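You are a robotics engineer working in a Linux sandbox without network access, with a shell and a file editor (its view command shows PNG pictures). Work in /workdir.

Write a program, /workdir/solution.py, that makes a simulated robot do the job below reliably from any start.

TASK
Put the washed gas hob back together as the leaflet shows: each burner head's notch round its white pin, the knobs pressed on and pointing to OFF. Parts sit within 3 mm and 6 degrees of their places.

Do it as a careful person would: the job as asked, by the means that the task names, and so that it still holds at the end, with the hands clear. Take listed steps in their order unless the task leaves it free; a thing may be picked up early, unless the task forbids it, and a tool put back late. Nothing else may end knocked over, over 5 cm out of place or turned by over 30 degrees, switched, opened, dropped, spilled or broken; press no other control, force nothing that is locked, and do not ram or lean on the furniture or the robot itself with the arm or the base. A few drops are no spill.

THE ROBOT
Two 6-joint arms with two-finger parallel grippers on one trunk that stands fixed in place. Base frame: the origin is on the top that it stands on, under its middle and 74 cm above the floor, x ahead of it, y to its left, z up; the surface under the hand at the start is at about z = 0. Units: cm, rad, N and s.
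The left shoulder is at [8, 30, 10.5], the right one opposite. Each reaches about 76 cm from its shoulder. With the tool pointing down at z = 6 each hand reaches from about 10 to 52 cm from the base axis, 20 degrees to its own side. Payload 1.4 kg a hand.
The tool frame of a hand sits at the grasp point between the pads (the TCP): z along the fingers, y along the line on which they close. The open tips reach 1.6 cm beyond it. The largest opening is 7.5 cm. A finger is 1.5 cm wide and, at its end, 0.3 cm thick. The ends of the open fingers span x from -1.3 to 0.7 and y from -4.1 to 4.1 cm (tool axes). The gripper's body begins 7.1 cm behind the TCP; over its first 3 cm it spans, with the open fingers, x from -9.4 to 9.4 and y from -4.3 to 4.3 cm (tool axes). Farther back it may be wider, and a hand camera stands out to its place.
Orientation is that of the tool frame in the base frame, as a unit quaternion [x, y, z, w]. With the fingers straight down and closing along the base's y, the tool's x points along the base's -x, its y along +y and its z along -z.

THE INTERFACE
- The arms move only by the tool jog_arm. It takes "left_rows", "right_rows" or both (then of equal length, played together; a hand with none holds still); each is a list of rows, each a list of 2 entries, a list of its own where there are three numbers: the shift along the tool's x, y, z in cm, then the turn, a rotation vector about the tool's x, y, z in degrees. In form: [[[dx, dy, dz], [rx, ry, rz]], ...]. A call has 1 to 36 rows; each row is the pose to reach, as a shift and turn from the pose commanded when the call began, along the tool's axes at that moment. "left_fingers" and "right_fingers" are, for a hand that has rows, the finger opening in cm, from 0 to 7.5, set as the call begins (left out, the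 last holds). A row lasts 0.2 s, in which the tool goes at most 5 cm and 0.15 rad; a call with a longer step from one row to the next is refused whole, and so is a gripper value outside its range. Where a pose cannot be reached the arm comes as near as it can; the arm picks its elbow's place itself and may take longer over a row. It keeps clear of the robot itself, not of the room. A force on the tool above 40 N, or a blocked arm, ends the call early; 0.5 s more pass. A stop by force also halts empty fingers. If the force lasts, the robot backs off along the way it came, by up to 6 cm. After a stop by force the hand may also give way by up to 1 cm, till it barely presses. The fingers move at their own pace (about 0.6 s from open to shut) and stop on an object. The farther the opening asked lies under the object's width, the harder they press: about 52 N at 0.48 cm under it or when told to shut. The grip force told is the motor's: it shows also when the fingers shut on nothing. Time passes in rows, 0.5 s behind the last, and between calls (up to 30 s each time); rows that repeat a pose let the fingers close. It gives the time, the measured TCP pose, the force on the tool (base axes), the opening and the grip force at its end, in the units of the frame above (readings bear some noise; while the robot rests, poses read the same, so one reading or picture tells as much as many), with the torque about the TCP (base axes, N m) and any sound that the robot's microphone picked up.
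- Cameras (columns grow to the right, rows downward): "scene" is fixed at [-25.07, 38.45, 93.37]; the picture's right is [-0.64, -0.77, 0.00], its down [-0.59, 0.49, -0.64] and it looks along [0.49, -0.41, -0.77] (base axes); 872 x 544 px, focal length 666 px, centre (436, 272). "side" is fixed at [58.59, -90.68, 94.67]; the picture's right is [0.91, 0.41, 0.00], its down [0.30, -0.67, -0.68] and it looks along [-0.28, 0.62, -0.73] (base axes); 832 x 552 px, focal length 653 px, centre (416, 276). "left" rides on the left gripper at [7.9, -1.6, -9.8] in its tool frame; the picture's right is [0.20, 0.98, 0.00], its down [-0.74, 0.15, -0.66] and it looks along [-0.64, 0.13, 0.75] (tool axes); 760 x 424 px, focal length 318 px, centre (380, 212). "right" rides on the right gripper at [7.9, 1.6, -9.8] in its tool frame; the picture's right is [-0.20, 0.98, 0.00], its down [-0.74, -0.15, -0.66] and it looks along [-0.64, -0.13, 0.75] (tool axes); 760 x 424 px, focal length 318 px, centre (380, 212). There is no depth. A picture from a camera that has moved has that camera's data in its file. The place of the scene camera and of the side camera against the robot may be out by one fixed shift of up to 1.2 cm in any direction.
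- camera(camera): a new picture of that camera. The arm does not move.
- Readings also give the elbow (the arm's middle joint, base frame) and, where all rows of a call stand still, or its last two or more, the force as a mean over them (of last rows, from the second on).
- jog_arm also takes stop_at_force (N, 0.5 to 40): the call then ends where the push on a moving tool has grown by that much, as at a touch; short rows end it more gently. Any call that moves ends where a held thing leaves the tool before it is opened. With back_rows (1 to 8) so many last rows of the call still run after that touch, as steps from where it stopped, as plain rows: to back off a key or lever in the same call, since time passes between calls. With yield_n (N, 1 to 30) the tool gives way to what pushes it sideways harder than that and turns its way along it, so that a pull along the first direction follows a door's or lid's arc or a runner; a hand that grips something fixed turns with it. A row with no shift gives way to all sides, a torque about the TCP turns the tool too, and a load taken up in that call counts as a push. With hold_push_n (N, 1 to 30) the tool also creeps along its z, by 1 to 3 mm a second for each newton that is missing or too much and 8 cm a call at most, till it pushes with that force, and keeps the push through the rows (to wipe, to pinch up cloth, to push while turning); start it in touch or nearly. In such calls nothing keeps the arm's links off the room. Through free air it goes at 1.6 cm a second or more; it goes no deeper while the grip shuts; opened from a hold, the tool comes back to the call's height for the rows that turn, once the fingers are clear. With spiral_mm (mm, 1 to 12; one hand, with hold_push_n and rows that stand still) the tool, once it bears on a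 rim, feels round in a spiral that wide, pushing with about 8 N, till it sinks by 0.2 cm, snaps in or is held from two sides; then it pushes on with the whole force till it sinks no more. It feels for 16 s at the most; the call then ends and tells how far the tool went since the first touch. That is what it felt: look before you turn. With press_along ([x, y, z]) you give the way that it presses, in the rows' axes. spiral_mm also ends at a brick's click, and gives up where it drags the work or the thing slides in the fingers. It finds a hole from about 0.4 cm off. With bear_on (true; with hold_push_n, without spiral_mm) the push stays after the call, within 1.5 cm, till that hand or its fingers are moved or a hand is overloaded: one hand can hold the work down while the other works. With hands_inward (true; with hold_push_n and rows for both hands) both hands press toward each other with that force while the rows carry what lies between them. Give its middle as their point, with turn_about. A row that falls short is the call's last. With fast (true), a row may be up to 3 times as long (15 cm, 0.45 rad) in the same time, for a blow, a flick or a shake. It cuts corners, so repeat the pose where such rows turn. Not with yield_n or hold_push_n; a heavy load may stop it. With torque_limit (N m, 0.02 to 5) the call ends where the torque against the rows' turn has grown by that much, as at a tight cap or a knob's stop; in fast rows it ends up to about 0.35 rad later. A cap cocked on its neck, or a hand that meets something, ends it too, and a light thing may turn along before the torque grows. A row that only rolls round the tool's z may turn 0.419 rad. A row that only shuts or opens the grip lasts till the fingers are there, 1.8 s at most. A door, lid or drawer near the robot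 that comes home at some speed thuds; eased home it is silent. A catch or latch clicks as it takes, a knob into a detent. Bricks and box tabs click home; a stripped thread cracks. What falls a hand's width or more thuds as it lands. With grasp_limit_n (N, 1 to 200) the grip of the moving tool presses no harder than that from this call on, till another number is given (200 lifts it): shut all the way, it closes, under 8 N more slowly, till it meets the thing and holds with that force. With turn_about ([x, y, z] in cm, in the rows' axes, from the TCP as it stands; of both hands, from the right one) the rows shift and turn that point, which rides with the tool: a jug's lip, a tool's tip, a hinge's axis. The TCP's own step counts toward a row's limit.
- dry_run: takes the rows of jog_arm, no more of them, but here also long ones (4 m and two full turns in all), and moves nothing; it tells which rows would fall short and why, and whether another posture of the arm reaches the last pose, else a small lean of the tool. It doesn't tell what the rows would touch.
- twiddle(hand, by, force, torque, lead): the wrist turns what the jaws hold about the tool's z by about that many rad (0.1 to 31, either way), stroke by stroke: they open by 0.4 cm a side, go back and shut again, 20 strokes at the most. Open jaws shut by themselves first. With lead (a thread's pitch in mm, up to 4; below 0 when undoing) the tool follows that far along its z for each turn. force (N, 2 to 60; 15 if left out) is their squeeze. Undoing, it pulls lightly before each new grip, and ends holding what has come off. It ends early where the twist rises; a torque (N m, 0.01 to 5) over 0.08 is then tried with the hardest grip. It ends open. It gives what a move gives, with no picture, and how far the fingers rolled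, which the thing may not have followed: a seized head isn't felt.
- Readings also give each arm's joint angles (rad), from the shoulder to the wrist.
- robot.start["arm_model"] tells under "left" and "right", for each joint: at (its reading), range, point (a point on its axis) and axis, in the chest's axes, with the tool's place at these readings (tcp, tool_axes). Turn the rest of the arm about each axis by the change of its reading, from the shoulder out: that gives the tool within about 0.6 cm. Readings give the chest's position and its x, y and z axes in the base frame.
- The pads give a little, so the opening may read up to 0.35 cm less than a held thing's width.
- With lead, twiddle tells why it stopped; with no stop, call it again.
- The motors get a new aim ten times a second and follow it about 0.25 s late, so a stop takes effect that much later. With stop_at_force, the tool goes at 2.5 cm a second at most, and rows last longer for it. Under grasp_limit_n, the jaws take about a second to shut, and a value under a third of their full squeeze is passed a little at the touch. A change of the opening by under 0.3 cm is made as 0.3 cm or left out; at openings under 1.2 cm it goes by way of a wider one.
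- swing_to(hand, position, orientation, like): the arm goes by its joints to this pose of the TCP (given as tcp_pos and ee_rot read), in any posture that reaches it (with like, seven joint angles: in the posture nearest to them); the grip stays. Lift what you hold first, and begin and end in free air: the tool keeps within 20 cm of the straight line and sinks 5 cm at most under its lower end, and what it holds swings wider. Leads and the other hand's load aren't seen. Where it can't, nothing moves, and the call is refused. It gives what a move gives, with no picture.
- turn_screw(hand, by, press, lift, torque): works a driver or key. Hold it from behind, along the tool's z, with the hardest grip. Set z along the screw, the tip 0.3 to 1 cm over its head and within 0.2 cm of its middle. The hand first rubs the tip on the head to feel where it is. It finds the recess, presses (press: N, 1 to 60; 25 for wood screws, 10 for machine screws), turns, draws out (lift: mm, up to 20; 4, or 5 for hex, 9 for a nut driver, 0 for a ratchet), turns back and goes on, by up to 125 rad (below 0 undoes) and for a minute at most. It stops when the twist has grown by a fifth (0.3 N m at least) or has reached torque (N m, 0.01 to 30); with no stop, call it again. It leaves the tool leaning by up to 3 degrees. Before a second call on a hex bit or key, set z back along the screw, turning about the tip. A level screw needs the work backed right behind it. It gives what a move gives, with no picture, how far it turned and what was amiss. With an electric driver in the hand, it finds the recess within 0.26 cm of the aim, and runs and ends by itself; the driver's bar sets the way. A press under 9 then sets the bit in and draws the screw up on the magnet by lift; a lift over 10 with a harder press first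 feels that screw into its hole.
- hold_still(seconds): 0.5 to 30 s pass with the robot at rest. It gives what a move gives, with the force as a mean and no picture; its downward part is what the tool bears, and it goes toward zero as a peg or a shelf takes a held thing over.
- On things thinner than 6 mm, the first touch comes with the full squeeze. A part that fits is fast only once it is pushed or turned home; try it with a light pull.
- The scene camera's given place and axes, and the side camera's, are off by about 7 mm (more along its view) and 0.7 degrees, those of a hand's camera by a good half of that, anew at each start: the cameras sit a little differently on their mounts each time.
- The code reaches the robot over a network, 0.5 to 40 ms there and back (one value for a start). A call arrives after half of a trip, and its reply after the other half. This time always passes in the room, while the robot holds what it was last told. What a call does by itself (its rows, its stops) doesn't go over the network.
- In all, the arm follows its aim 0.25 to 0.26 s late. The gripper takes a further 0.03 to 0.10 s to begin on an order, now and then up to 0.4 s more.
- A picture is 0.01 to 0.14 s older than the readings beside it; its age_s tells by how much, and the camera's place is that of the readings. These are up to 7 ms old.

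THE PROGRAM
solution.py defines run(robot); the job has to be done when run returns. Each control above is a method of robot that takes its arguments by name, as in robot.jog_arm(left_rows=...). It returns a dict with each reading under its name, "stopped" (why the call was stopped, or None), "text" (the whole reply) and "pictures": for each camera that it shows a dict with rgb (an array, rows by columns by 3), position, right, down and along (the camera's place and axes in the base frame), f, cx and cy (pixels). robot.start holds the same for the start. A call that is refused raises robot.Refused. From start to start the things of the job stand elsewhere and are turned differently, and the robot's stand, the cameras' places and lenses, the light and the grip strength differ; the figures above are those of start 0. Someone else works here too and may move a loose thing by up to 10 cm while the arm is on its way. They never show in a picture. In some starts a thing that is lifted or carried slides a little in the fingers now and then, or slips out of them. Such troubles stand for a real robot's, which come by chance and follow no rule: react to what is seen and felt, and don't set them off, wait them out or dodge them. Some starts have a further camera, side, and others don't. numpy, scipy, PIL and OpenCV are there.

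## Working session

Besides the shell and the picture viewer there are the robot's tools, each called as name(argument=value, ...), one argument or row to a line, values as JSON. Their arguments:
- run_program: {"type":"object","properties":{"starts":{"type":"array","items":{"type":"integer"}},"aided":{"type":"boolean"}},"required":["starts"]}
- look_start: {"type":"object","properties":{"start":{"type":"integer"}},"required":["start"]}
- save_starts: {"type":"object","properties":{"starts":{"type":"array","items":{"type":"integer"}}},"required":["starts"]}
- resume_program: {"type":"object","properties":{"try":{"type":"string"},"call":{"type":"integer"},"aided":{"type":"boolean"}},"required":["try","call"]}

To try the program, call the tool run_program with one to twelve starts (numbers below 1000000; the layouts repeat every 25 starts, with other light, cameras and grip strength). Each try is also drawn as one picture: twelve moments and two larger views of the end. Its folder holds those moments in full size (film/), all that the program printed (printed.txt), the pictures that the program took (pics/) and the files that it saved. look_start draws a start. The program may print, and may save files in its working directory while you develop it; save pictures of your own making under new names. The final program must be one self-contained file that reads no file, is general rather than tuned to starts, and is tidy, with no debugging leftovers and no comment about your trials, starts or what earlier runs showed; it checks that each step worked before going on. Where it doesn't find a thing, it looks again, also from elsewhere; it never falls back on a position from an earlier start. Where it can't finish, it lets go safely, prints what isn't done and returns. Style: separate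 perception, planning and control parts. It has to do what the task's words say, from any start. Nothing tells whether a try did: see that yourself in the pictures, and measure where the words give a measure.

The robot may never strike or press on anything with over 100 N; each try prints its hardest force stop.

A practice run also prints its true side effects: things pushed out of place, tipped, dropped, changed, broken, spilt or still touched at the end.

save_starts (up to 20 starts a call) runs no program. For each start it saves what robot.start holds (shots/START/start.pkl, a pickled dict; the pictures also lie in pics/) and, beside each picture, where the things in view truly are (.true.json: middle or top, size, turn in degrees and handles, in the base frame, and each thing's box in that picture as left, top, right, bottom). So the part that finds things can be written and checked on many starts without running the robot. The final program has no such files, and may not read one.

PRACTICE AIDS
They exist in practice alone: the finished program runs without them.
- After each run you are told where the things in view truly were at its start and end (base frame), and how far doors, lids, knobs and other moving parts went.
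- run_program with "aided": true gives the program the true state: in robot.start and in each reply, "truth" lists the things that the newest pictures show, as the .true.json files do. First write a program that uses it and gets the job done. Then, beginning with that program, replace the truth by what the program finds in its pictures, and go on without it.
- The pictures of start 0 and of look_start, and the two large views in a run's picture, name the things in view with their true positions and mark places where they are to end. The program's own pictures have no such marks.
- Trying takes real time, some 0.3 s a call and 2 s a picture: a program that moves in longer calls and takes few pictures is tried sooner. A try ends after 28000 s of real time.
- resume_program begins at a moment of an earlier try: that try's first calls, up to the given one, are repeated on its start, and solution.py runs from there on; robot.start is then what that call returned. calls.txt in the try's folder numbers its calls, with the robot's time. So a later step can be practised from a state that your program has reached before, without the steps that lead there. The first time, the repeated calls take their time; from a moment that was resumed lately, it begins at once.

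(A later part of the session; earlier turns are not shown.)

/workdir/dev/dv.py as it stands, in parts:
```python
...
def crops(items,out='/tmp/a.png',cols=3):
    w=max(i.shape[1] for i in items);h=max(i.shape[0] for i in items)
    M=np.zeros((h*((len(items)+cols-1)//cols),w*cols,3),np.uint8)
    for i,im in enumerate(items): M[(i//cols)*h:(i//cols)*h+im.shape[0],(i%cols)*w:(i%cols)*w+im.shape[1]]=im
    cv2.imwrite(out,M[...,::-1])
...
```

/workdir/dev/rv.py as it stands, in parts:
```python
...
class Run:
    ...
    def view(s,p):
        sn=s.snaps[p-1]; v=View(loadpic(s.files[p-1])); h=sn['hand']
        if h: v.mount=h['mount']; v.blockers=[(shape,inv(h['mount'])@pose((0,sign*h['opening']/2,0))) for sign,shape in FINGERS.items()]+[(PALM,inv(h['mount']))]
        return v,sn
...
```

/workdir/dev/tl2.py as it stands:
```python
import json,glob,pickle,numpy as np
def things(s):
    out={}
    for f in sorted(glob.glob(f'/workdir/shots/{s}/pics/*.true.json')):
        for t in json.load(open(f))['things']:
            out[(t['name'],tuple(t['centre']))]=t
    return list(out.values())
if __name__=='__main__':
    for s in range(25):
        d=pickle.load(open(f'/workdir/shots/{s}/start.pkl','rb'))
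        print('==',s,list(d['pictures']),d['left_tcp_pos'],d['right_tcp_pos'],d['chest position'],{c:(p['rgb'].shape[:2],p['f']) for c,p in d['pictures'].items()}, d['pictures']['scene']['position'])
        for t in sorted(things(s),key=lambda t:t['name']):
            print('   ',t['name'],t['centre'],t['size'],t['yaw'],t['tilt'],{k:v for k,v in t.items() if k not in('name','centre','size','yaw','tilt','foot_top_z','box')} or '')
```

```bash
cd /workdir/dev; cat p2_models.py p3_fit.py
```

```text
# ======================================================================================
# What the things look like
# ======================================================================================
# The hob's frame lies in the middle of its top, x towards the back (where OFF is), y to the left.
# A part's frame lies under its middle; x is a head's notch, a knob's mark or a support's prong.

HOB_TOP = 5.0
HOB_HALF = (12.35, 18.85)
BURNERS = {"large": (3.59, 9.5), "small": (3.59, -9.5)}
SPINDLES = [(-8.715, 6.0), (-8.715, -6.0)]
DOTS = [(x + dx, y + dy, r) for x, y in SPINDLES for dx, dy, r in ((0.21, 2.87, 0.42), (-2.135, 1.93, 0.236))]
WALL_AT = 35.6
FLANGE, FLANGE_TOP = 3.05, 0.44
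CUP_TOP = 2.33
SPINDLE_TOP = 1.4
HEAD_BOTTOM, HEAD_TOP = 1.17, 2.57
CAP_BOTTOM, CAP_RIM = 0.66, 1.31
KNOB_BASE, KNOB_TOP = 1.28, 2.91
FINGER_TIP = 1.27
FINGER_LEVELS = [(FINGER_TIP, -0.52, 0.66, 0, 0.26), (-1.425, -2.62, 0.68, 0, 0.745), (-5.3, -6.49, 0.7, 0.36, 2.353)]


def hob_shape():
    shape, (hx, hy), z = Shape(), HOB_HALF, -0.16
    shape.solids.append(Block.box((-hx, hx), (-hy, hy), (-HOB_TOP, z)))
    for s in (1, -1):
        shape.line((s * hx, 0.5 - hy, z), (s * hx, hy - 0.5, z), 36, tag="rounded")
        shape.line((0.5 - hx, s * hy, z), (hx - 0.5, s * hy, z), 24, tag="rounded")
    for at, outer, inner, pin in ((BURNERS["large"], 1.944, 1.43, 2.48), (BURNERS["small"], 1.345, 0.827, 1.88)):
        pin = (at[0] - pin, at[1])
        shape.solids += [Tube(FLANGE, 0, FLANGE_TOP, at=at), Tube(outer, 0, CUP_TOP, inner, at), Tube(0.246, 0, 2.9, at=pin)]
        shape.circle(FLANGE, 0, 36, at, tag="flange")
        shape.circle(FLANGE, FLANGE_TOP, 36, at, tag="flange")
        shape.circle(outer, CUP_TOP, 28, at, tag="cup")
        shape.circle(inner, CUP_TOP, 28, at, bright=1, tag="cup")
        shape.limb(outer, FLANGE_TOP, CUP_TOP, 5, at, tag="cup")
        shape.limb(0.246, FLANGE_TOP, 2.8, 6, pin, tag="pin")
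    for at in SPINDLES:
        shape.solids.append(Tube(0.29, 0, SPINDLE_TOP - 0.12, at=at))
        shape.limb(0.29, 0.1, SPINDLE_TOP - 0.2, 7, at, 1, "spindle")
        shape.circle(0.29, 0, 8, at, 1, "spindle")
    for x, y, radius in DOTS:
        shape.circle(radius, 0.01, 14, (x, y), 1, "dot")
    return shape


def ring_shape():
    shape = Shape(dark=True)
    shape.solids += [Tube(5.82, 0, 1.73, 5.55), Tube(5.91, 0, 0.07, 3.11)]
    shape.circle(5.91, 0, 64)
    shape.circle(3.11, 0.035, 56)
    shape.circle(5.82, 1.73, 64, tag="rim")
    shape.circle(5.55, 1.73, 96, bright=1, tag="lip")
    shape.circle(5.54, 0.09, 64, bright=-1, tag="floor")
    shape.limb(5.87, 0.2, 1.6, 3)
    return shape


def support_shape():
    shape = Shape(dark=True)
    inner, outer, hoop, post, end, tip, half, under, top = 6.154, 6.9, 1.185, 6.19, 6.88, 2.045, 0.367, 5.04, 6.13
    shape.solids.append(Tube(outer, 0.03, hoop, inner))
    for radius in (inner, outer):
        for z in (0.03, hoop):
            shape.circle(radius, z, 56)
    for k in range(4):
        T = flat(0, 0, 0, k * np.pi / 2)
        shape.solids += [Block.box((tip, end), (-half, half), (under, top), T),
                         Block.box((post, end), (-half, half), (0.03, top), T)]
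        for y in (-half, half):
            for a, b, count in (((tip, top), (end, top), 7), ((tip, under), (post, under), 6), ((tip, under), (tip, top), 1),
                                ((end, hoop), (end, top), 6), ((post, hoop), (post, under), 6)):
                shape.line((a[0], y, a[1]), (b[0], y, b[1]), count, tag="prong", T=T)
        for x, z in ((tip, under), (tip, top), (end, top)):
            shape.line((x, -half, z), (x, half, z), 1, tag="prong", T=T)
    return shape


def knob_shape():
    shape = Shape(dark=True)
    length, half, ridge, mark = 1.615, 0.565, 2.79, (0.174, 1.469, 0.164)
    shape.solids += [Tube(1.79, 0, 0.2), Tube(1.69, 0, KNOB_BASE),
                     Block.box((-length, length), (-half, half), (KNOB_BASE, ridge))]
    shape.circle(1.79, 0, 40)
    shape.circle(1.69, KNOB_BASE, 40)
    shape.limb(1.71, 0.1, KNOB_BASE, 4)
    for s in (1, -1):
        shape.line((0.2 - length, s * half, ridge), (length - 0.2, s * half, ridge), 10, tag="bar")
        shape.line((s * length, 0.15 - half, ridge), (s * length, half - 0.15, ridge), 3, tag="bar")
        for y in (0.445, -0.445):
            shape.line((s * 1.635, y, 1.9), (s * 1.635, y, ridge), 4, tag="bar")
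        shape.line((mark[0], s * mark[2], KNOB_TOP), (mark[1], s * mark[2], KNOB_TOP), 6, (0, -s, 0), "mark")
        shape.line((mark[s < 0], -mark[2], KNOB_TOP), (mark[s < 0], mark[2], KNOB_TOP), 2, (s, 0, 0), "mark")
    return shape


def cap_shape(radius, spigot):
    shape = Shape(dark=True)
    shape.solids += [Tube(radius, CAP_BOTTOM, CAP_RIM), Tube(spigot, 0, CAP_BOTTOM)]
    shape.circle(radius, CAP_BOTTOM, 56)
    shape.circle(radius, CAP_RIM, 56, tag="rim")
    shape.limb(radius, CAP_BOTTOM, CAP_RIM, 2)
    return shape


def head_shape(radius, recess, spigot, notch, first_slot):
    shape, floor = Shape(), 1.66
    shape.slots = np.linspace(first_slot, 2 * np.pi - first_slot, 19)
    shape.solids += [Tube(radius, HEAD_BOTTOM, HEAD_TOP, recess), Tube(radius, HEAD_BOTTOM, floor),
                     Tube(spigot, 0, HEAD_BOTTOM)]
    shape.circle(radius, HEAD_BOTTOM, 40, gap=notch)
    shape.limb(radius, HEAD_BOTTOM, HEAD_TOP, 4)
    shape.circle(recess, HEAD_TOP, 28, tag="recess")
    shape.circle(0.487, 1.8, 14, bright=1, tag="dot")
    for a in (shape.slots[1:] + shape.slots[:-1]) / 2:
        shape.line((radius, -0.15, HEAD_TOP), (radius, 0.15, HEAD_TOP), 2, T=flat(0, 0, 0, a))
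    for s in (1, -1):
        for a in shape.slots:
            T = flat(0, 0, 0, a)
            shape.line((radius - 0.3, s * 0.08, HEAD_TOP), (radius - 0.05, s * 0.08, HEAD_TOP), 1, (0, s, 0), "slot", T)
            shape.line((radius, s * 0.08, HEAD_TOP - 0.55), (radius, s * 0.08, HEAD_TOP - 0.2), 1, (0, s, 0), "slot", T)
        shape.line((radius - 0.85, 0, HEAD_TOP), (radius - 0.05, 0, HEAD_TOP), 4, tag="notch", T=flat(0, 0, 0, s * notch))
    shape.line((radius - 0.9, -0.3, HEAD_TOP), (radius - 0.9, 0.3, HEAD_TOP), 4, tag="notch")
    return shape


def finger_shape(sign):
    """One finger of a shut gripper, in the tool's frame."""
    shape = Shape(dark=True)
    levels = [np.array([(x, sign * y, z) for x in (back, front) for y in (inner, outer)])
              for z, back, front, inner, outer in FINGER_LEVELS]
    for lower, upper in zip(levels, levels[1:]):
        shape.solids.append(Block(np.r_[lower, upper]))
        for a, b in zip(lower, upper):
            shape.line(a, b, 12)
    for i, j in ((0, 1), (2, 3), (0, 2), (1, 3)):
        shape.line(levels[0][i], levels[0][j], 2)
    shape.solids.append(Block.box((-8, 0.85), (sign * 0.2, sign * 2.5), (-9, -5.2)))
    return shape


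class Kind:
    """A kind of thing. `period` is the turn after which it is the same again (0 if it is round).

    `circles` are what it is first spotted by: (radius, z of the near half, z of the far half, bright side).
    `face` is a circle (radius, z) on its top, where its colour is read.
    """

    def __init__(self, name, shape, height, period, weight, circles, face):
        self.name, self.family, self.shape, self.weight = name, name.split()[-1], shape, weight
        self.radius, self.height, self.period, self.circles, self.face = circles[0][0], height, period, circles, face


def head_kind(size, weight, radius, recess, *details):
    return Kind(size + " burner head", head_shape(radius, recess, *details), HEAD_TOP, 2 * np.pi, weight,
                [(radius, HEAD_BOTTOM, HEAD_TOP, 1), (recess, HEAD_TOP, HEAD_TOP, 1)], (recess + 0.4, HEAD_TOP))


def cap_kind(size, weight, radius, spigot):
    return Kind(size + " burner cap", cap_shape(radius, spigot), 1.5, 0, weight,
                [(radius, CAP_BOTTOM - 0.2, CAP_RIM, 1)], (radius - 0.6, CAP_RIM))


FINGERS = {sign: finger_shape(sign) for sign in (1, -1)}
PALM = Shape([Block.box((-9, 0.8), (-6.5, 6.5), (-12, -6.5))])
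MAST = Shape([Tube(5.0, 0, 5), Rod((0, 0, 5), (-1, 0, 10), 3.6), Rod((-1, 0, 8), (-16, 0, 57), 2.2),
              Rod((-16, 0, 57), (-15, 0, 70), 2.4), Rod((-13, -4, 69), (-13, 4, 69), 4.8)])
HOB = Kind("hob", hob_shape(), CUP_TOP, 2 * np.pi, 0, [(FLANGE, 0, FLANGE_TOP, 1)], (2.5, FLANGE_TOP))
RING = Kind("spill ring", ring_shape(), 1.8, 0, 1.1, [(5.9, 0, 1.7, 1), (3.11, 0.05, 0.05, -1)], (4.5, 0.1))
SUPPORT = Kind("pan support", support_shape(), 6.15, np.pi / 2, 4.7, [(6.9, 0, 1.18, 1), (6.15, 1.18, 0, -1)], (6.5, 0.6))
KNOB = Kind("knob", knob_shape(), KNOB_TOP, 2 * np.pi, 0.2, [(1.75, 0, KNOB_BASE, 1)], (1.2, KNOB_BASE))
HEADS = {"large": head_kind("large", 1.2, 2.9, 1.638, 1.35, rad(11.9), rad(28.9)),
         "small": head_kind("small", 0.7, 2.3, 1.035, 0.75, rad(17.25), rad(33.7))}
CAPS = {"large": cap_kind("large", 1.6, 2.9, 1.5), "small": cap_kind("small", 0.9, 2.3, 0.9)}
ROUND_TAGS, TURNED_TAGS = ("outline", "rim", "lip", "floor", "recess", "dot"), ("prong", "bar", "mark", "slot", "notch")
KINDS = [RING, *HEADS.values(), *CAPS.values(), SUPPORT, KNOB]


# ======================================================================================
# Perception: fitting shapes to pictures
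# ======================================================================================

SHARP = 11  # pixels to the cm from which fine details, such as a head's notch and slots, can be told apart


class View:
    """One picture. Poses called `seen` are in its camera's frame (right, down, along)."""

    BORDER = 90

    def __init__(self, picture):
        self.owner, self.wobble = None, np.r_[[0.02] * 3, [rad(0.03)] * 3]
        self.rgb = np.asarray(picture["rgb"], np.float32)
        self.grey = 0.5 * (self.rgb[..., 1] + self.rgb[..., 2])
        self.f = float(picture["f"])
        self.centre = np.array([picture["cx"], picture["cy"]], float) - 0.5
        axes = np.c_[picture["right"], picture["down"], picture["along"]]
        self.told = pose(picture["position"], Rotation.from_matrix(axes).as_matrix())
        self.size = np.array(self.grey.shape[::-1])
        self.blockers, self.layers = [], {}

    def place(self, errors):
        """The camera's pose, given the errors of its owner."""
        return self.told @ from_twist(errors) if len(errors) else self.told

    def pinned(self, camera):
        """The same view, with its camera's pose taken as known."""
        view = View.__new__(View)
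        view.__dict__.update(self.__dict__, owner=None, told=camera, wobble=np.full(6, 1e-4))
        return view

    def pixels(self, points):
        return self.f * points[..., :2] / np.maximum(points[..., 2:], 1e-3) + self.centre

    def rays(self, pixels):
        return np.c_[(pixels - self.centre) / self.f, np.ones(len(pixels))]

    def inside(self, pixels, margin=2):
        return np.all((pixels > margin) & (pixels < self.size - 1 - margin), axis=-1)

    def read(self, pixels, image=None):
        grid = np.asarray(pixels, np.float32).reshape(len(pixels), -1, 2)
        image = self.grey if image is None else image
        values = cv2.remap(image, grid, None, cv2.INTER_LINEAR, borderMode=cv2.BORDER_REPLICATE)
        return values.reshape(pixels.shape[:-1] + image.shape[2:])

    def layer(self, sector):
        """Where edges lie that get brighter towards one of 16 directions; from 16 on, of either sign. It has a border."""
        if sector not in self.layers:
            smooth, level = cv2.GaussianBlur(self.grey, (0, 0), 1.0), cv2.blur(self.grey, (9, 9)) + 30
            gx, gy = (cv2.Sobel(smooth, cv2.CV_32F, *d, ksize=3) / (4 * level) for d in ((1, 0), (0, 1)))
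            size = np.hypot(gx, gy) + 1e-6
            facing = (gx * np.cos(sector * np.pi / 8) + gy * np.sin(sector * np.pi / 8)) / size
            layer = (np.abs(facing) if sector >= 16 else np.maximum(facing, 0)) ** 8 * np.minimum(size / 0.12, 1)
            layer = cv2.dilate(layer.astype(np.float32), cv2.getStructuringElement(cv2.MORPH_ELLIPSE, (5, 5)))
            self.layers[sector] = np.pad(cv2.GaussianBlur(layer, (0, 0), 1.25), self.BORDER)
        return self.layers[sector]

    def in_sight(self, points, others=()):
        """Which of these points are in the picture and hidden by nothing that is known."""
        clear = (points[:, 2] > 1) & self.inside(self.pixels(points))
        for shape, seen in list(self.blockers) + list(others):
            if clear.any():
                clear[clear] = shape.entry(seen, np.zeros(3), points[clear]) > 0.999
        return clear


class Edges:
    """The edge samples of a shape that a view should show.

    Of a dark shape only the outline counts, and from close by its "rim" and the "lip" and "floor" of an inner wall.
    From close by, a "rounded" edge counts only as an outline.
    """

    def __init__(self, view, shape, seen, others=(), tags=None):
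        rows = shape.edges(inv(seen)[:3, 3])
        index = np.arange(len(rows))
        if tags is not None:
            index = index[np.isin(rows[:, 9], shape.numbers(tags))]
        points = apply(seen, rows[index, :3])
        index = index[shape.entry(seen, np.zeros(3), points) > 0.999]
        self.view, self.shape = view, shape
        self._take(rows, index, seen)
        if len(index):
            covered = [np.isfinite(shape.entry(seen, np.zeros(3), view.rays(self.at + s * self.normal), 0.0))
                       for s in (-2.0, 2.0)]
            outward = covered[0].astype(int) - covered[1]
            sharp = view.f >= SHARP * apply(seen, self.points)[:, 2]
            if shape.dark:
                sign = np.where(self.sign == 0, outward, self.sign)
                rows[index, 6:9] = (sign * self.turned)[:, None] * np.cross(rows[index, 3:6], self.sight)
                facing = (unit(self.points[:, :2]) * self.sight[:, :2]).sum(1)
                wall = sharp & (facing > 0.1) & ((facing < 0.55) | self.tagged("floor"))
                index = index[np.where(self.tagged("lip", "floor"), wall, (sign != 0) | sharp & self.tagged("rim"))]
            else:
                index = index[(outward != 0) | ~(sharp & self.tagged("rounded"))]
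            self._take(rows, index, seen)
        self.total = len(index)
        points = apply(seen, self.points)
        clear = view.in_sight(points, others)
        for s in (-2.5, 2.5):
            beside = view.rays(self.at + s * self.normal) * points[:, 2:]
            clear &= view.in_sight(beside, others)
        self._take(rows, index[clear], seen)

    def _take(self, rows, index, seen):
        self.index, self.points, self.tag = index, rows[index, :3], rows[index, 9].astype(int)
        tangents, bright = rows[index, 3:6], rows[index, 6:9]
        self.at = self.project(seen)
        along = unit(self.view.pixels(apply(seen, self.points + 0.01 * tangents)) - self.at)
        self.normal = np.c_[along[:, 1], -along[:, 0]]
        self.sight = unit(self.points - inv(seen)[:3, 3])

        def side(direction):
            moved = self.view.pixels(apply(seen, self.points + 0.01 * direction)) - self.at
            return np.sign((moved * self.normal).sum(1).round(6))

        self.sign, self.turned = side(bright), side(np.cross(tangents, self.sight))

    def tagged(self, *tags):
        return np.isin(self.tag, self.shape.numbers(tags))

    def project(self, seen):
        return self.view.pixels(apply(seen, self.points))

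    def measure(self, reach):
        """Finds for each sample the likeliest edge within `reach` pixels along its normal."""
        count = len(self.at)
        self.found, self.strength = self.at.copy(), np.zeros(count)
        if not count:
            return self
        steps = np.arange(-reach - 1.5, reach + 1.6, 0.5)
        tangent = np.c_[-self.normal[:, 1], self.normal[:, 0]]
        line = self.at[:, None] + steps[:, None] * self.normal[:, None]
        profile = sum(self.view.read(line + s * tangent[:, None]) for s in (-1.2, -0.4, 0.4, 1.2)) / 4
        low, high, steps = profile[:, :-4], profile[:, 4:], steps[2:-2]
        slope = (high - low + profile[:, 3:-1] - profile[:, 1:-3]) / 2
        level = (high + low).mean(1, keepdims=True) / 2 + 30
        slope = np.where(self.sign[:, None] == 0, np.abs(slope), slope * self.sign[:, None]) / level
        left, mid, right = slope[:, :-2], slope[:, 1:-1], slope[:, 2:]
        peak = (mid >= left) & (mid > right) & (mid > 0.02)
        merit = peak * np.sqrt(np.abs(mid)) * np.exp(-0.5 * (steps[1:-1] / reach) ** 2)
        row, best = np.arange(count), merit.argmax(1)
        a, b, c = left[row, best], mid[row, best], right[row, best]
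        offset = steps[1:-1][best] + 0.25 * np.clip((a - c) / (a - 2 * b + c - 1e-9), -1, 1)
        self.found = self.at + offset[:, None] * self.normal
        self.strength = peak[row, best] * np.clip(b / 0.12, 0, 1)
        return self

    def misfit(self, seen):
        return ((self.project(seen) - self.found) * self.normal).sum(1)

    def agreement(self, tolerance=1.0):
        """Per sample, from 0 to 1: how well an edge lies where it should."""
        error = ((self.at - self.found) * self.normal).sum(1)
        return self.strength * np.exp(-0.5 * (error / tolerance) ** 2)


class Target:
    """A shape in a view, whose pose there is a function of the unknowns of a fit."""

    def __init__(self, view, shape, seen, others=None, tags=None):
        self.view, self.shape, self.seen, self.tags = view, shape, seen, tags
        self.others = others or (lambda x: ())

    def edges(self, x):
        return Edges(self.view, self.shape, self.seen(x), self.others(x), self.tags)


class Fit:
    """Adjusts unknowns, each zero give or take its `spread`, till the targets' edges lie on the pictures'."""

    NOISE = 0.7

    def __init__(self, targets, spread, start=None, reaches=(6, 4, 3, 2, 2)):
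        prior = np.diag(1 / np.asarray(spread, float) ** 2)
        x = np.zeros(len(prior)) if start is None else np.array(start, float)
        info = prior
        for reach in reaches:
            edges = [target.edges(x).measure(reach) for target in targets]
            for scale in (reach / 2, reach / 3, reach / 4):
                info, pull = prior.copy(), prior @ x
                for target, e in zip(targets, edges):
                    error = e.misfit(target.seen(x))
                    slopes = np.array([e.misfit(target.seen(x + h)) - error for h in 1e-4 * np.eye(len(x))]) / 1e-4
                    weight = e.strength / (1 + (error / scale) ** 2) ** 2 / max(self.NOISE, reach / 3) ** 2
                    info += (slopes * weight) @ slopes.T
                    pull += (slopes * weight) @ error
                x = x - np.linalg.solve(info, pull)
        self.x, self.covariance = x, np.linalg.inv(info)
        self.edges = [target.edges(x).measure(2) for target in targets]
        agreement = np.concatenate([e.agreement() for e in self.edges])
        self.count = len(agreement)
        self.shown = self.count / max(1, sum(e.total for e in self.edges))
        faint = np.concatenate([e.shape.dark & (e.sign == 0) for e in self.edges])
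        self.score = agreement.sum() / (np.where(faint, agreement, 1).sum() + 3)

    def merit(self):
        return self.score - 0.002 * self.x @ self.x


def best_shift(edges, reach):
    """The shift in the picture, of up to `reach` pixels, that lays the most samples on edges like theirs.

    Gives the shift and the share of the samples that it lays well.
    """
    view, reach = edges[0].view, min(int(reach), View.BORDER)
    at, normal, sign = (np.concatenate([getattr(e, name) for e in edges]) for name in ("at", "normal", "sign"))
    heading = np.arctan2(normal[:, 1], normal[:, 0]) + np.pi * (sign < 0)
    sectors = np.round(heading / (np.pi / 8)).astype(int) % np.where(sign == 0, 8, 16) + 16 * (sign == 0)
    v, u = np.mgrid[-reach:reach + 1, -reach:reach + 1]
    total = np.zeros(u.shape, np.float32)
    for sector, (left, top) in zip(sectors, np.round(at).astype(int) + View.BORDER - reach):
        total += view.layer(sector)[top:top + len(u), left:left + len(u)]
    best = (total * (1 - 0.15 * (u * u + v * v) / reach ** 2)).argmax()
    return np.array([u.flat[best], v.flat[best]], float), total.flat[best] / (len(at) + 3)
```

```bash
cd /workdir/dev; cat p1_geom.py rv.py; cat p8_control.py
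```

```text
import contextlib
import copy
import functools
import itertools

import cv2
import numpy as np
from scipy.linalg import block_diag
from scipy.sparse.csgraph import dijkstra
from scipy.spatial import ConvexHull
from scipy.spatial.transform import Rotation

# ======================================================================================
# Geometry: poses are 4x4 matrices, lengths are in cm
# ======================================================================================

UP = np.array([0.0, 0.0, 1.0])
rad = np.radians


def pose(position=(0, 0, 0), rotation=None):
    T = np.eye(4)
    T[:3, 3] = position
    if rotation is not None:
        T[:3, :3] = rotation
    return T


def turn(vector):
    return cv2.Rodrigues(np.asarray(vector, float))[0]


def turn_vector(R):
    return Rotation.from_matrix(R[:3, :3]).as_rotvec()


def flat(x, y, z=0.0, yaw=0.0):
    """An upright pose."""
    return pose((x, y, z), turn((0, 0, yaw)))


def inv(T):
    return pose(-T[:3, :3].T @ T[:3, 3], T[:3, :3].T)


def apply(T, points):
    return np.asarray(points, float) @ T[:3, :3].T + T[:3, 3]


def shifted(T, shift):
    return pose(T[:3, 3] + shift, T[:3, :3])


def yaw_of(T):
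    return np.arctan2(T[1, 0] - T[0, 1], T[0, 0] + T[1, 1])


def tilt_of(T):
    return np.arccos(np.clip(T[2, 2], -1, 1))


def wrap(angle, period=2 * np.pi):
    return (angle + period / 2) % period - period / 2


def norm(v):
    return np.linalg.norm(v, axis=-1)


def unit(v):
    return v / (norm(v)[..., None] + 1e-12)


def twist(T):
    return np.r_[T[:3, 3], turn_vector(T)]


def from_twist(v):
    return pose(v[:3], turn(v[3:]))


class Tube:
    """An upright cylinder, hollow if it has an inner radius."""

    def __init__(self, radius, z0, z1, inner=0.0, at=(0.0, 0.0)):
        self.radius, self.z0, self.z1, self.inner, self.at = radius, z0, z1, inner, np.array(at, float)
        self.bounds = np.r_[self.at - radius, z0], np.r_[self.at + radius, z1]

    def entry(self, origin, rays, shrink):
        """Ray parameter at which each ray enters the solid (inf where it misses)."""
        o, d = origin[:2] - self.at, rays[:, :2]
        a, b = (d * d).sum(1) + 1e-12, d @ o

        def span(r):
            square = b * b - a * (o @ o - r * r)
            root = np.sqrt(np.maximum(square, 0))
            return (-b - root) / a, (-b + root) / a, square > 0

        dz = np.where(np.abs(rays[:, 2]) < 1e-9, 1e-9, rays[:, 2])
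        ta, tb = (self.z0 + shrink - origin[2]) / dz, (self.z1 - shrink - origin[2]) / dz
        near, far, hit = span(self.radius - shrink)
        near = np.maximum(np.maximum(near, np.minimum(ta, tb)), 0)
        far = np.minimum(far, np.maximum(ta, tb))
        if self.inner:
            near_in, far_in, hit_in = span(self.inner + shrink)
            near = np.where(hit_in & (near >= near_in) & (near < far_in), far_in, near)
        return np.where(hit & (near < far), near, np.inf)

    def distance(self, points):
        r, z = norm(points[..., :2] - self.at), points[..., 2]
        across = np.maximum(r - self.radius, self.inner - r) if self.inner else r - self.radius
        along = np.maximum(z - self.z1, self.z0 - z)
        return np.where((across > 0) & (along > 0), np.hypot(across, along), np.maximum(across, along))


class Rod:
    """Everything within a radius of a line segment."""

    def __init__(self, a, b, radius):
        self.a, self.span, self.radius = np.asarray(a, float), np.subtract(b, a), radius
        self.bounds = np.minimum(a, b) - radius, np.maximum(a, b) + radius

    def entry(self, origin, rays, shrink):
        """Where each ray passes closest to the rod's axis, if it goes through the rod."""
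        squares, offset = (rays * rays).sum(1), self.a - origin

        def across(v):
            return v - rays * ((rays @ v) / squares)[:, None]

        a, b = across(offset), across(self.span)
        s = np.clip(-(a * b).sum(1) / ((b * b).sum(1) + 1e-9), 0, 1)[:, None]
        t = ((offset + s * self.span) * rays).sum(1) / squares
        return np.where((norm(a + s * b) < self.radius - shrink) & (t > 0), t, np.inf)

    def distance(self, points):
        s = np.clip((points - self.a) @ self.span / (self.span @ self.span + 1e-9), 0, 1)
        return norm(points - self.a - s[..., None] * self.span) - self.radius


class Block:
    """The convex hull of some corners."""

    def __init__(self, corners):
        self.corners = np.asarray(corners, float)
        self.planes = np.unique(ConvexHull(self.corners).equations.round(5), axis=0)
        self.bounds = self.corners.min(0), self.corners.max(0)

    @classmethod
    def box(cls, xs, ys, zs, T=np.eye(4)):
        return cls(apply(T, [(x, y, z) for x in xs for y in ys for z in zs]))

    def entry(self, origin, rays, shrink):
        rate = rays @ self.planes[:, :3].T
        rate = np.where(np.abs(rate) < 1e-9, 1e-9, rate)
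        t = -(self.planes[:, :3] @ origin + self.planes[:, 3] + shrink) / rate
        near = np.maximum(np.where(rate < 0, t, -np.inf).max(1), 0)
        far = np.where(rate > 0, t, np.inf).min(1)
        return np.where(near < far, near, np.inf)

    def distance(self, points):
        return (points @ self.planes[:, :3].T + self.planes[:, 3]).max(-1)


class Shape:
    """A rigid thing: the solids it is made of and samples of the edges that show in a picture.

    Each sample has a point, a tangent, a direction towards its brighter side (or zero) and a tag.
    """

    def __init__(self, solids=(), dark=False):
        self.dark = dark
        self.solids, self.limbs, self.tags = list(solids), [], []
        self.samples = np.zeros((0, 10))

    def _tag(self, tag):
        if tag not in self.tags:
            self.tags.append(tag)
        return self.tags.index(tag)

    def numbers(self, tags):
        return [i for i, tag in enumerate(self.tags) if tag in tags]

    def _add(self, points, tangents, bright, tag):
        rows = np.c_[points, tangents, bright, np.full(len(points), self._tag(tag))]
        self.samples = np.r_[self.samples, rows]

    def circle(self, radius, z, count, at=(0, 0), bright=0, tag="outline", gap=0.0):
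        """bright: +1 if brighter outside, -1 if inside; gap: half the angle left out round +x."""
        a = gap + (np.arange(count) + 0.5) / count * 2 * (np.pi - gap)
        out = np.c_[np.cos(a), np.sin(a), 0 * a]
        self._add(radius * out + (*at, z), np.cross(UP, out), bright * out, tag)

    def line(self, a, b, count, bright=(0, 0, 0), tag="outline", T=np.eye(4)):
        a, b = apply(T, [a, b])
        s = (np.arange(count)[:, None] + 0.5) / count
        self._add(a + s * (b - a), np.tile(unit(b - a), (count, 1)), np.tile(T[:3, :3] @ bright, (count, 1)), tag)

    def limb(self, radius, z0, z1, count, at=(0, 0), bright=0, tag="outline"):
        """The two lines along which an upright cylinder turns away from the viewer."""
        self.limbs.append((radius, z0, z1, count, np.array(at, float), bright, self._tag(tag)))

    def edges(self, eye):
        rows = [self.samples]
        for radius, z0, z1, count, at, bright, tag in self.limbs:
            d = eye[:2] - at
            z = z0 + (np.arange(count) + 0.5) / count * (z1 - z0)
            for sign in (-1, 1):
                a = np.arctan2(d[1], d[0]) + sign * np.arccos(min(1.0, radius / (norm(d) + 1e-9)))
                out = np.array([np.cos(a), np.sin(a), 0])
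                row = np.tile(np.r_[at + radius * out[:2], 0, UP, bright * out, tag], (count, 1))
                row[:, 2] = z
                rows.append(row)
        return np.concatenate(rows)

    def entry(self, T, origin, rays, shrink=0.03):
        origin, rays = apply(inv(T), origin), rays @ T[:3, :3]
        return np.min([solid.entry(origin, rays, shrink) for solid in self.solids], axis=0)

    def distance(self, T, points):
        """From each point to the shape; beyond a hand's width it is only a lower bound."""
        points = apply(inv(T), points)
        low, high = np.min([s.bounds[0] for s in self.solids], 0), np.max([s.bounds[1] for s in self.solids], 0)
        distance = np.maximum(low - points, points - high).max(-1)
        near = distance < 9
        if near.any():
            distance[near] = np.min([solid.distance(points[near]) for solid in self.solids], axis=0)
        return distance


from lib import *
KN={k.name:k for k in KINDS}
class Run:
    def __init__(s,name):
        s.dir=f"/workdir/runs/{name}"; s.log,s.snaps=pickle.load(open(s.dir+'/log.pkl','rb'))
        s.files=[f for f in sorted(glob.glob(s.dir+'/pics/*.png'),key=lambda f:int(os.path.basename(f).split('_')[0])) if not os.path.basename(f).startswith('000')]
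        s.files=s.files[len(s.files)-len(s.snaps):]
    def view(s,p):
        sn=s.snaps[p-1]; v=View(loadpic(s.files[p-1])); h=sn['hand']
        if h: v.mount=h['mount']; v.blockers=[(shape,inv(h['mount'])@pose((0,sign*h['opening']/2,0))) for sign,shape in FINGERS.items()]+[(PALM,inv(h['mount']))]
        return v,sn
    def draw(s,p,extra=(),k=2,gamma=.7,hob=True):
        v,sn=s.view(p); h=sn['hand']; W=inv(sn['camera']); items=list(extra)
        if h and h['load']: items.append((KN[h['load']].shape,inv(h['mount'])@h['held']))
        if hob and p<len(s.snaps) and sn['hob'] is not None:
            items+=[(HOB.shape,W@sn['hob'])]+[(KN[n].shape,W@sn['hob']@T) for n,T in sn['placed']]
        return overlay(v,[Edges(v,sh,T,[i for i in items if i[0] is not sh or i[1] is not T]).measure(2) for sh,T in items],k,gamma=gamma)
if __name__=='__main__':
    r=Run(sys.argv[1]); mode=sys.argv[2]; ps=list(map(int,sys.argv[3:]))
    if mode=='raw': crops([r.view(p)[0].rgb.astype(np.uint8)[::-1,::-1] for p in ps],cols=2)
    else: crops([r.draw(p,hob=mode=='hob')[::-1,::-1] for p in ps],cols=1)
class _Robot:
    class Refused(Exception): pass
def restore(name,p):
    """The job as it was when picture p had just been taken, and that view."""
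    r=Run(name); snaps=pickle.load(open(r.dir+'/snaps.pkl','rb')) if os.path.exists(r.dir+'/snaps.pkl') else r.snaps
    sn=snaps[p-1]; S=sn['state']; rob=_Robot(); rob.start=start(int(name.split('start')[1])%25); j=Job(rob); sc=j.scene; things=[]
    for t in S['things']:
        T=Thing(sc.estimate,KN.get(t['kind'],HOB)); vars(T).update({k:v for k,v in t.items() if k!='kind'}); things.append(T)
    sc.hob,sc.loose=things[0],things[1:]; sc.estimate.mean=S['mean'].copy(); sc.estimate.covariance=S['cov'].copy()
    sc.estimate.owners=[o if isinstance(o,str) else things[o] if o>=0 else None for o in S['owners']]
    sc.placed=[(KN[n].shape,T) for n,T in sn['placed']]
    for s,h in S['hands'].items():
        H=sc.hands[s]; vars(H).update(h); H.load=KN.get(h['load'])
        if h['hold']: H.hold=Hold.__new__(Hold); vars(H.hold).update(h['hold'])
    j.open_seats=[s for s in j.open_seats if s.name in S['open']]; j.busy=sc.hands.get(S['busy']); j.truth=sn['truth']
    return j,sc.view(sn['name'],loadpic(r.files[p-1]))
def show(v,*sightings,k=1,flip=True):
    im=overlay(v,[e for s in sightings for e in s.fit.edges],k,gamma=.7); return im[::-1,::-1] if flip else im
# ======================================================================================
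# Control: one arm with soft joints
# ======================================================================================


class Mishap(Exception):
    """Something went otherwise than planned; the step can be tried again."""


class Hand:
    """Drives one arm by its joints.

    The joints are springs: to bear a load or to press, they are sent beyond the posture that they are to keep.
    Friction makes them stop some millimetres short. In fine moves the command therefore swings by DITHER, which
    keeps the joints loose and hardly moves the fingers. What they then still miss by is learned as their bias.
    """

    DITHER = np.array([13, -30, 24, -17, -12, 18]) / 1000
    STEP, TURN, FADE = 4.5, 0.145, 14

    def __init__(self, robot, side):
        self.robot, self.side, self.nominal = robot, side, Arm(robot.start, side)
        self.heard = ""
        self.note(robot.start)
        self.told_mount = inv(self.nominal.tool(self.q)) @ View(robot.start["pictures"][side]).told
        self.mount, self.bias = self.told_mount, np.zeros(6)
        self.posture, self.aim = None, None
        self.load, self.held, self.hold = None, None, None

    def note(self, reply):
        """Takes the readings. The tool's place is given more finely than the joints, so it refines them."""
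        self.q = self.nominal.joints(reply[self.side + "_joint angles"])
        self.refine(pose(reply[self.side + "_tcp_pos"], self.nominal.tool(self.q)[:3, :3]))
        self.opening = reply[self.side + "_gripper_width"]
        self.heard += str(reply.get("heard", ""))
        return reply

    def refine(self, tool):
        q = self.nominal.solve(tool)[0]
        if np.abs(q - self.q).max() < 0.03:
            self.q = q

    def picture(self):
        picture = self.robot.camera(camera=self.side)["pictures"][self.side]
        self.refine(View(picture).told @ inv(self.told_mount))
        return picture

    def aims(self, postures, push=0.0):
        """The commands that keep the joints at these postures while the load is borne, or pushed down on its seat."""
        aims = postures + self.bias
        if self.load:
            aims = aims + self.nominal.effort(postures, self.held[:3, 3], self.load.weight - push)
        return np.clip(aims, self.nominal.low + 0.004, self.nominal.high - 0.004)

    def commanded(self):
        """The posture that the arm was last sent to. After a stop, it is sent to the one that it has."""
        if self.aim is None:
            self.posture, self.aim = self.q, self.aims(self.q)
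            T = self.nominal.tool(self.aim)
            with contextlib.suppress(self.robot.Refused):
                self.note(self.robot.swing_to(hand=self.side, position=T[:3, 3].tolist(),
                                              orientation=Rotation.from_matrix(T[:3, :3]).as_quat().tolist(),
                                              like=self.nominal.reading(self.aim).tolist()))
        return self.posture

    def _strides(self, postures):
        """How many rows each step between the postures takes at full speed."""
        T = self.nominal.tool(postures)
        turned = Rotation.from_matrix(np.swapaxes(T[:-1, :3, :3], 1, 2) @ T[1:, :3, :3]).magnitude()
        return np.maximum(norm(np.diff(T[:, :3, 3], axis=0)) / self.STEP, turned / self.TURN) + 1e-9

    def _rows(self, aims):
        """The aims as rows. Their turns go on past a half turn rather than jump."""
        rows, turned = [], np.zeros(3)
        for T in inv(self.nominal.tool(self.aim)) @ self.nominal.tool(aims):
            short = turn_vector(T)
            turned = min(short, short - 2 * np.pi * unit(short), key=lambda way: norm(way - turned))
            rows.append([T[:3, 3].tolist(), np.degrees(turned).tolist()])
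        return {self.side + "_rows": rows}

    def play(self, postures, fingers=None, push=0.0):
        """Plays one row for each posture, or more where a step is too long for one."""
        self.commanded()
        aims = np.r_[[self.aim], self.aims(postures, push)]
        strides = self._strides(aims)
        aims = np.concatenate([np.linspace(a, b, int(n) + 2)[1:] for a, b, n in zip(aims, aims[1:], strides)])
        orders = {} if fingers is None else {self.side + "_fingers": float(fingers)}
        for chunk in np.array_split(aims, -(-len(aims) // (36 if strides.sum() < 20 else 21))):
            try:
                reply = self.note(self.robot.jog_arm(**self._rows(chunk), **orders))
                stopped = reply["stopped"] or "out of reach" in reply["text"] and "it fell short"
            except self.robot.Refused as refusal:
                stopped = refusal
            if stopped:
                self.aim = None
                raise Mishap(f"the {self.side} arm was stopped ({stopped})")
            self.aim, orders = chunk[-1], {}
        self.posture = postures[-1]

    def follow(self, postures, speed=0.92, fingers=None):
        """Moves through the postures in straight joint moves, easing in and out."""
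        legs = zip([self.commanded(), *postures], postures)
        fine = np.concatenate([np.linspace(a, b, int(np.abs(b - a).max() / 0.02) + 2) for a, b in legs])
        way = np.r_[0, np.cumsum(self._strides(fine))] / speed
        count = int(np.ceil(way[-1])) + (2 if way[-1] > 0.7 else 0)
        steps = np.minimum(1, np.minimum(np.arange(count) + 1, count - np.arange(count)) / 3 + 0.17)
        marks = np.cumsum(steps) / steps.sum() * way[-1]
        self.play(np.stack([np.interp(marks, way, column) for column in fine.T], 1), fingers)

    def allows(self, postures):
        """Asks the robot whether it would let the arm take these postures, one after the other."""
        try:
            return "fall short" not in self.robot.dry_run(**self._rows(self.aims(postures)))["text"]
        except self.robot.Refused:
            return True

    def can_follow(self, postures):
        legs = zip([self.commanded(), *postures], postures)
        return self.allows(np.concatenate([np.linspace(a, b, 1 + 24 // len(postures))[1:] for a, b in legs]))

    def line(self, arm, goals, step):
        """Postures that take the tool from goal to goal in straight lines."""
        tools = []
        for T, goal in zip([arm.tool(self.commanded()), *goals], goals):
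            way = twist(inv(T) @ goal)
            count = int(max(norm(way[:3]) / step, norm(way[3:]) / 0.04)) + 1
            tools += [T @ from_twist(way * (k + 1) / count) for k in range(count)]
        postures, stretch = arm.solve(np.array(tools))
        if stretch.min() < 0.05 or arm.room(postures).min() < -0.01:
            raise Mishap(f"the {self.side} arm can't reach there")
        return postures

    def shake(self, postures, push=0.0):
        """Plays the postures with as much dither as there is room for. It fades out at the last of them."""
        self.commanded()
        index = np.minimum(np.arange(len(postures) + self.FADE), len(postures) - 1)
        swing = np.r_[0.6, np.ones(len(postures) - 1), np.linspace(1, 0, self.FADE)] * (-1) ** np.arange(len(index))
        samples = postures[np.linspace(0, len(postures) - 1, 6).astype(int), None]
        for dither in np.outer((1, 0.6, 0.3), self.DITHER):
            if self.allows((samples + [dither, -dither]).reshape(-1, 6)):
                break
        self.play(postures[index] + swing[:, None] * dither, push=np.broadcast_to(push, len(postures))[index])

    def glide(self, arm, *goals):
        """Moves the tool slowly and exactly through goals in free air."""
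        postures = self.line(arm, goals, 0.35)
        self.shake(postures)
        self.bias = np.clip(self.bias + 0.6 * (postures[-1] - self.q), -0.025, 0.025)

    def bear_down(self, arm, goals, touch):
        """Takes the load through goals. Under the height `touch` it pushes lightly, and at the end it lets its weight rest."""
        postures = self.line(arm, goals, 0.14)
        heights = (arm.tool(postures) @ self.held)[:, 2, 3]
        push = 1.3 * np.clip((touch + 0.3 - heights) / 0.4, 0, 1)
        rest = np.linspace(1.3, self.load.weight + 1, 3 + int(self.load.weight))
        self.shake(np.r_[postures, [postures[-1]] * len(rest)], np.r_[push, rest])

    def press(self, force):
        """Pushes the load straight down with this force, or pulls it up, and eases off again. Returns what was heard."""
        push, self.heard = force * np.r_[np.linspace(0.1, 1, 10), [1] * 4, np.linspace(0.9, 0, 8)], ""
        self.play(np.array([self.commanded()] * len(push)), push=push)
        return self.heard

    def is_holding(self):
        return self.opening > 0.4 * self.hold.width

    def grip(self, opening):
        self.play(np.array([self.commanded()] * 2), opening)
```

```bash
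cd /workdir/dev; W=170 ./tr 019_start14 'serve|watch|MISHAP|comb|pick' 1 200 | sed -n '28,62p'; echo; W=170 ./tr 019_start23 'serve|watch|MISHAP|comb|pick' 1 200 | grep -B3 -A3 MISHAP | head -30; echo;  W=170 ./tr 019_start17 'serve|watch|MISHAP|comb|pick' 1 200 | grep -B3 -A2 "MISHAP" | head -40
```

```text
[1821 c142 p45 t375]   watch small burner head sc 0.90 n 165 sur 1.1 (15.68 -30.12 0.07 | 0.0 0.2 129.6) in tool (-0.59 -0.02 6.73 | 
[1827 c145 p46 t382]   watch small burner head sc 0.88 n 164 sur 1.4 (15.73 -30.11 0.00 | 0.1 0.3 129.9) in tool (-0.11 -0.14 3.99 | 
[1832 c148 p47 t388]   watch small burner head sc 0.88 n 164 sur 1.7 (15.65 -30.09 -0.08 | 0.5 0.3 129.9) in tool (-0.13 -0.13 3.94 | 
[1837 c151 p48 t394]   watch small burner head sc 0.89 n 164 sur 2.4 (15.55 -30.04 -0.14 | 0.7 0.4 129.9) in tool (-0.22 -0.10 3.99 | 
[1884 c171 p53 t434] === serve the large burner cap
[1889 c174 p54 t440]   watch large burner cap sc 0.71 n 84 sur 0.7 (7.10 -45.45 0.06 | -0.0 -0.0 0.0) in tool (-0.21 0.13 9.12 | 1
[1889 c174 p54 t440] pick right cost 1.3 lean 10 at [0.02 0.   1.99] open 7.5
[1892 c177 p55 t443]   watch large burner cap sc 0.65 n 84 sur 2.2 (7.13 -45.38 0.18 | -0.2 0.0 0.0) in tool (1.12 -0.19 5.83 | -
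[1897 c180 p56 t450]   watch large burner cap sc 0.71 n 85 sur 4.5 (7.21 -45.22 0.30 | -0.6 0.5 0.1) in tool (0.30 -0.04 1.79 | -
[1949 c198 p61 t485] === serve the small burner cap
[1953 c201 p62 t490]   watch small burner cap sc 0.86 n 86 sur 1.4 (14.34 -5.16 0.12 | 0.2 -0.0 0.0) in tool (1.53 0.17 8.67 | 85
[1953 c201 p62 t490] pick right cost 0.6 lean 10 at [0.02 0.   1.99] open 6.6
[1957 c204 p63 t493]   watch small burner cap sc 0.88 n 86 sur 1.3 (14.43 -5.19 0.09 | 0.2 -0.0 -0.0) in tool (1.04 -0.22 6.07 | 5
[1962 c207 p64 t500]   watch small burner cap sc 0.84 n 86 sur 1.4 (14.43 -5.17 0.10 | 0.4 0.1 0.0) in tool (0.35 0.07 1.91 | 58
[2009 c225 p69 t534] === serve the large burner's pan support
[2040 c239 p73 t557] comb left lca(67,54)0.54 sca(29,56)0.60 kkn(17,-20)0.83 psu(26,-73)0.80 kkn(18,-61)0.81 psu*(41,24)0.80
[2040 c239 p73 t557] MISHAP in watch the pan support isn't where it was
[2047 c240 p73 t570] === serve the large burner's pan support
[2051 c243 p74 t573]   watch pan support sc 0.86 n 168 sur 0.0 (40.73 23.41 -0.43 | 0.8 1.0 34.7) in tool (-0.33 0.04 9.74 | -
[2051 c243 p74 t573] pick left cost 4.5 lean 35 at [ 5.58 -0.    6.32] open 2.8
[2055 c246 p75 t576]   watch pan support sc 0.86 n 192 sur 1.3 (40.77 23.55 -0.50 | 0.8 1.0 34.9) in tool (1.45 0.03 11.45 | -
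[2060 c249 p76 t583]   watch pan support sc 0.81 n 190 sur 1.0 (40.74 23.47 -0.51 | 0.7 1.0 34.7) in tool (-0.95 0.04 8.33 | -
[2121 c267 p81 t623] === serve the small burner's pan support
[2139 c272 p82 t635] comb right lca(67,54)0.54 sca(29,56)0.60 kkn(17,-20)0.83 kkn(18,-61)0.81 psu*(26,-73)0.78
[2139 c272 p82 t635] MISHAP in watch the pan support isn't where it was
[2145 c273 p82 t644] === serve the small burner's pan support
[2148 c276 p83 t646]   watch pan support sc 0.87 n 159 sur 0.1 (25.87 -73.38 0.35 | -0.7 0.9 52.7) in tool (1.66 -0.04 9.95 | -
[2148 c276 p83 t646] pick right cost 1.2 lean 25 at [ 3.36 -0.    6.33] open 2.8
[2152 c279 p84 t649]   watch pan support sc 0.85 n 162 sur 1.9 (26.10 -73.26 0.33 | -0.7 0.9 53.1) in tool (1.21 0.19 11.01 | -
[2157 c282 p85 t656]   watch pan support sc 0.81 n 174 sur 0.8 (25.91 -73.33 0.38 | -0.7 0.9 52.7) in tool (-0.28 -0.26 7.02 | 
[2162 c285 p86 t660]   watch pan support sc 0.82 n 175 sur 0.3 (25.96 -73.32 0.38 | -0.7 0.9 52.8) in tool (-0.58 -0.07 7.14 | 
[2235 c306 p92 t704] === serve the left knob
[2241 c309 p93 t709]   watch knob sc 0.88 n 83 sur 0.8 (16.57 -20.40 0.05 | -0.1 0.1 -101.6) in tool (0.35 0.15 9.10 | 13
[2241 c309 p93 t709] pick right cost 3.4 lean 10 at [-0.01  0.02  1.77] open 5.2
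[2246 c312 p94 t713]   watch knob sc 0.88 n 78 sur 1.1 (16.59 -20.44 0.06 | -0.1 0.2 -102.3) in tool (1.07 -0.09 5.78 | 1

[1969 c221 p68 t497]   watch pan support sc 0.84 n 185 sur 3.7 (30.88 -73.95 0.27 | -0.6 0.9 48.9) in tool (-0.42 -0.16 7.10 | 
[2025 c242 p74 t541] === serve the large burner's pan support
[2040 c245 p75 t547] comb right kkn(9,-55)0.82 kkn(62,-46)0.54 kkn(61,-51)0.56 kkn(24,-1)0.86 psu(29,20)0.79
[2040 c245 p75 t547] MISHAP in watch the pan support isn't where it was
[2046 c246 p75 t558] === serve the large burner's pan support
[2057 c249 p76 t560] comb right kkn(9,-55)0.82 kkn(62,-46)0.54 kkn(61,-51)0.56 kkn(24,-1)0.86 psu(29,20)0.81
[2057 c249 p76 t560] MISHAP in watch the pan support isn't where it was
[2062 c250 p76 t571] === serve the large burner's pan support
[2074 c253 p77 t573] comb right kkn(9,-55)0.82 kkn(62,-46)0.54 kkn(61,-51)0.56 kkn(24,-1)0.86 psu(29,20)0.81
[2074 c253 p77 t573] MISHAP in watch the pan support isn't where it was
[2080 c254 p77 t585] === serve the large burner's pan support
[2084 c257 p78 t586]   watch pan support sc 0.85 n 166 sur 4.9 (29.47 19.77 0.33 | 1.3 -0.1 72.0) in tool (0.93 0.00 8.77 | -1
[2085 c257 p78 t586] pick right cost 2.5 lean 30 at [ 3.47 -0.    6.33] open 2.8

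[1910 c192 p59 t378] pick left cost 3.4 lean 35 at [-0.38  0.    2.04] open 6.6
[1928 c195 p60 t439]   watch small burner cap sc 0.66 n 88 sur 4.7 (22.36 83.72 0.44 | 0.8 -0.2 0.0) in tool (3.36 0.21 5.43 | 86
[1936 c198 p61 t447] comb left she(38,111)0.59 psu(57,3)0.68 psu(41,90)0.73 kkn(23,35)0.74 kkn(19,43)0.76 sca*(34,84)0.69
[1936 c198 p61 t447] MISHAP in watch the small burner cap isn't where it was
[1939 c199 p61 t452] === serve the small burner cap
[1939 c199 p61 t452] MISHAP in locate what looked like a small burner cap is out of reach
[1939 c199 p61 t452] === serve the small burner cap
[1946 c202 p62 t455] comb left she(38,111)0.59 psu(57,3)0.68 psu(41,90)0.73 kkn(23,35)0.74 kkn(19,43)0.76 sca(22,84)0.73
--
[1950 c205 p63 t461] pick left cost 6.2 lean 30 at [-0.27  0.    2.05] open 6.6
[1953 c208 p64 t463]   watch small burner cap sc 0.58 n 88 sur 3.1 (22.30 83.70 0.29 | 0.6 -0.3 -0.1) in tool (2.43 0.12 5.65 | 89
[1961 c211 p65 t470] comb left she(38,111)0.59 psu(57,3)0.68 psu(41,90)0.73 kkn(23,35)0.74 kkn(19,43)0.76 sca*(35,84)0.58
[1961 c211 p65 t470] MISHAP in watch the small burner cap isn't where it was
[1963 c212 p65 t475] === serve the small burner cap
[1971 c215 p66 t478] comb left she(38,111)0.59 psu(57,3)0.68 psu(41,90)0.73 kkn(23,35)0.74 kkn(19,43)0.76 sca*(35,84)0.58 sca(22,84)0.70 sca*(23,81)0.67
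--
[1982 c221 p68 t489]   watch small burner cap sc 0.82 n 58 sur 1.2 (22.22 83.31 0.49 | 0.9 1.1 0.1) in tool (-3.00 0.21 5.52 | 1
[1986 c224 p69 t496]   watch small burner cap sc 0.77 n 56 sur 1.0 (22.28 83.34 0.57 | 1.0 1.0 0.1) in tool (-0.74 -0.04 1.84 | 
[2033 c245 p75 t535] === serve the large burner's pan support
[2033 c245 p75 t535] MISHAP in locate what looked like a pan support is out of reach
[2035 c246 p75 t538] === serve the large burner's pan support
[2035 c246 p75 t538] MISHAP in locate what looked like a pan support is out of reach
[2035 c246 p75 t538] === serve the large burner's pan support
[2041 c249 p76 t542] comb scene she(38,111)0.59 kkn(23,35)0.74 kkn(19,43)0.76 sca*(35,84)0.58 sca(22,84)0.70 psu(56,3)0.68 psu(40,90)0.73
[2046 c250 p77 t542] comb side she(38,111)0.59 kkn(23,35)0.74 kkn(19,43)0.76 sca*(35,84)0.58 sca(22,84)0.70 psu(56,3)0.68 psu(40,90)0.73
[2046 c250 p77 t542] MISHAP in locate what looked like a pan support is out of reach
[2046 c250 p77 t542] === serve the large burner's pan support
[2052 c253 p78 t550]   watch pan support sc 0.90 n 120 sur 4.3 (55.88 2.26 -0.42 | 0.6 0.7 112.8) in tool (2.65 -0.88 12.70 | 
--
[2122 c288 p86 t623]   watch pan support sc 0.81 n 198 sur 2.3 (40.64 -9.45 -0.06 | -1.3 -0.4 -150.0) in tool (0.33 0.10 7.32 | 11
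[2127 c291 p87 t627]   watch pan support sc 0.82 n 197 sur 2.1 (40.73 -9.37 -0.07 | -1.3 -0.4 -149.9) in tool (0.02 0.16 6.91 | 11
[2132 c294 p88 t632]   watch pan support sc 0.82 n 195 sur 1.6 (40.69 -9.41 -0.04 | -1.3 -0.5 -149.9) in tool (0.02 -0.01 7.01 | 1
[2175 c310 p92 t666] MISHAP in gauge the hob doesn't show well
[2225 c322 p93 t707] === serve the large burner's pan support
[2229 c325 p94 t709]   watch pan support sc 0.84 n 212 sur 4.9 (14.08 60.20 0.36 | -0.5 1.2 -100.9) in tool (1.35 -0.02 9.62 | 1
--
[2292 c349 p101 t757] === serve the small burner's pan support
[2299 c352 p102 t762] comb scene she(38,111)0.59 kkn(23,35)0.74 kkn(19,43)0.76 sca*(35,84)0.58 sca(22,84)0.70 psu(40,90)0.73
[2302 c353 p103 t762] comb side she(38,111)0.59 kkn(23,35)0.74 kkn(19,43)0.76 sca*(35,84)0.58 sca(22,84)0.70 psu(40,90)0.73
[2302 c353 p103 t762] MISHAP in locate what looked like a pan support is out of reach
```

```bash
cd /workdir/dev; cat lib.py | head -60; python3 - <<'E'
from rv import *
ims=[]
for n,p in (('019_start14',73),('019_start23',75),('019_start17',61),('019_start17',65),('019_start18',46),('019_start18',56)):
    ims.append(Run(n).view(p)[0].rgb.astype(np.uint8)[::-1,::-1])
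crops(ims,cols=2)
E
```

```text
import json,pickle,glob,sys,os,time
PARTS=sorted(glob.glob('/workdir/dev/p[0-9]*_*.py'))
for _f in PARTS: exec(compile(open(_f).read(),_f,'exec'))
from dv import loadpic,crops,zoom,overlay
from tl2 import things as true_things
np.set_printoptions(suppress=True,linewidth=200,precision=2)
def start(n): return pickle.load(open(f'/workdir/shots/{n}/start.pkl','rb'))
NAMES={'spill ring':(RING,0),'pan support':(SUPPORT,45),'hob knob':(KNOB,90),'large burner head':(HEADS['large'],-90),'small burner head':(HEADS['small'],-90),'large burner cap':(CAPS['large'],0),'small burner cap':(CAPS['small'],0)}
def true_parts(ts):
    out=[]
    for t in ts:
        if t['name'] in NAMES:
            k,dy=NAMES[t['name']]; c=t['centre']
            if not any(k is k2 and np.hypot(T[0,3]-c[0],T[1,3]-c[1])<1 for k2,T in out): out.append((k,flat(c[0],c[1],0,rad(t['yaw']+dy))))
    return out
```

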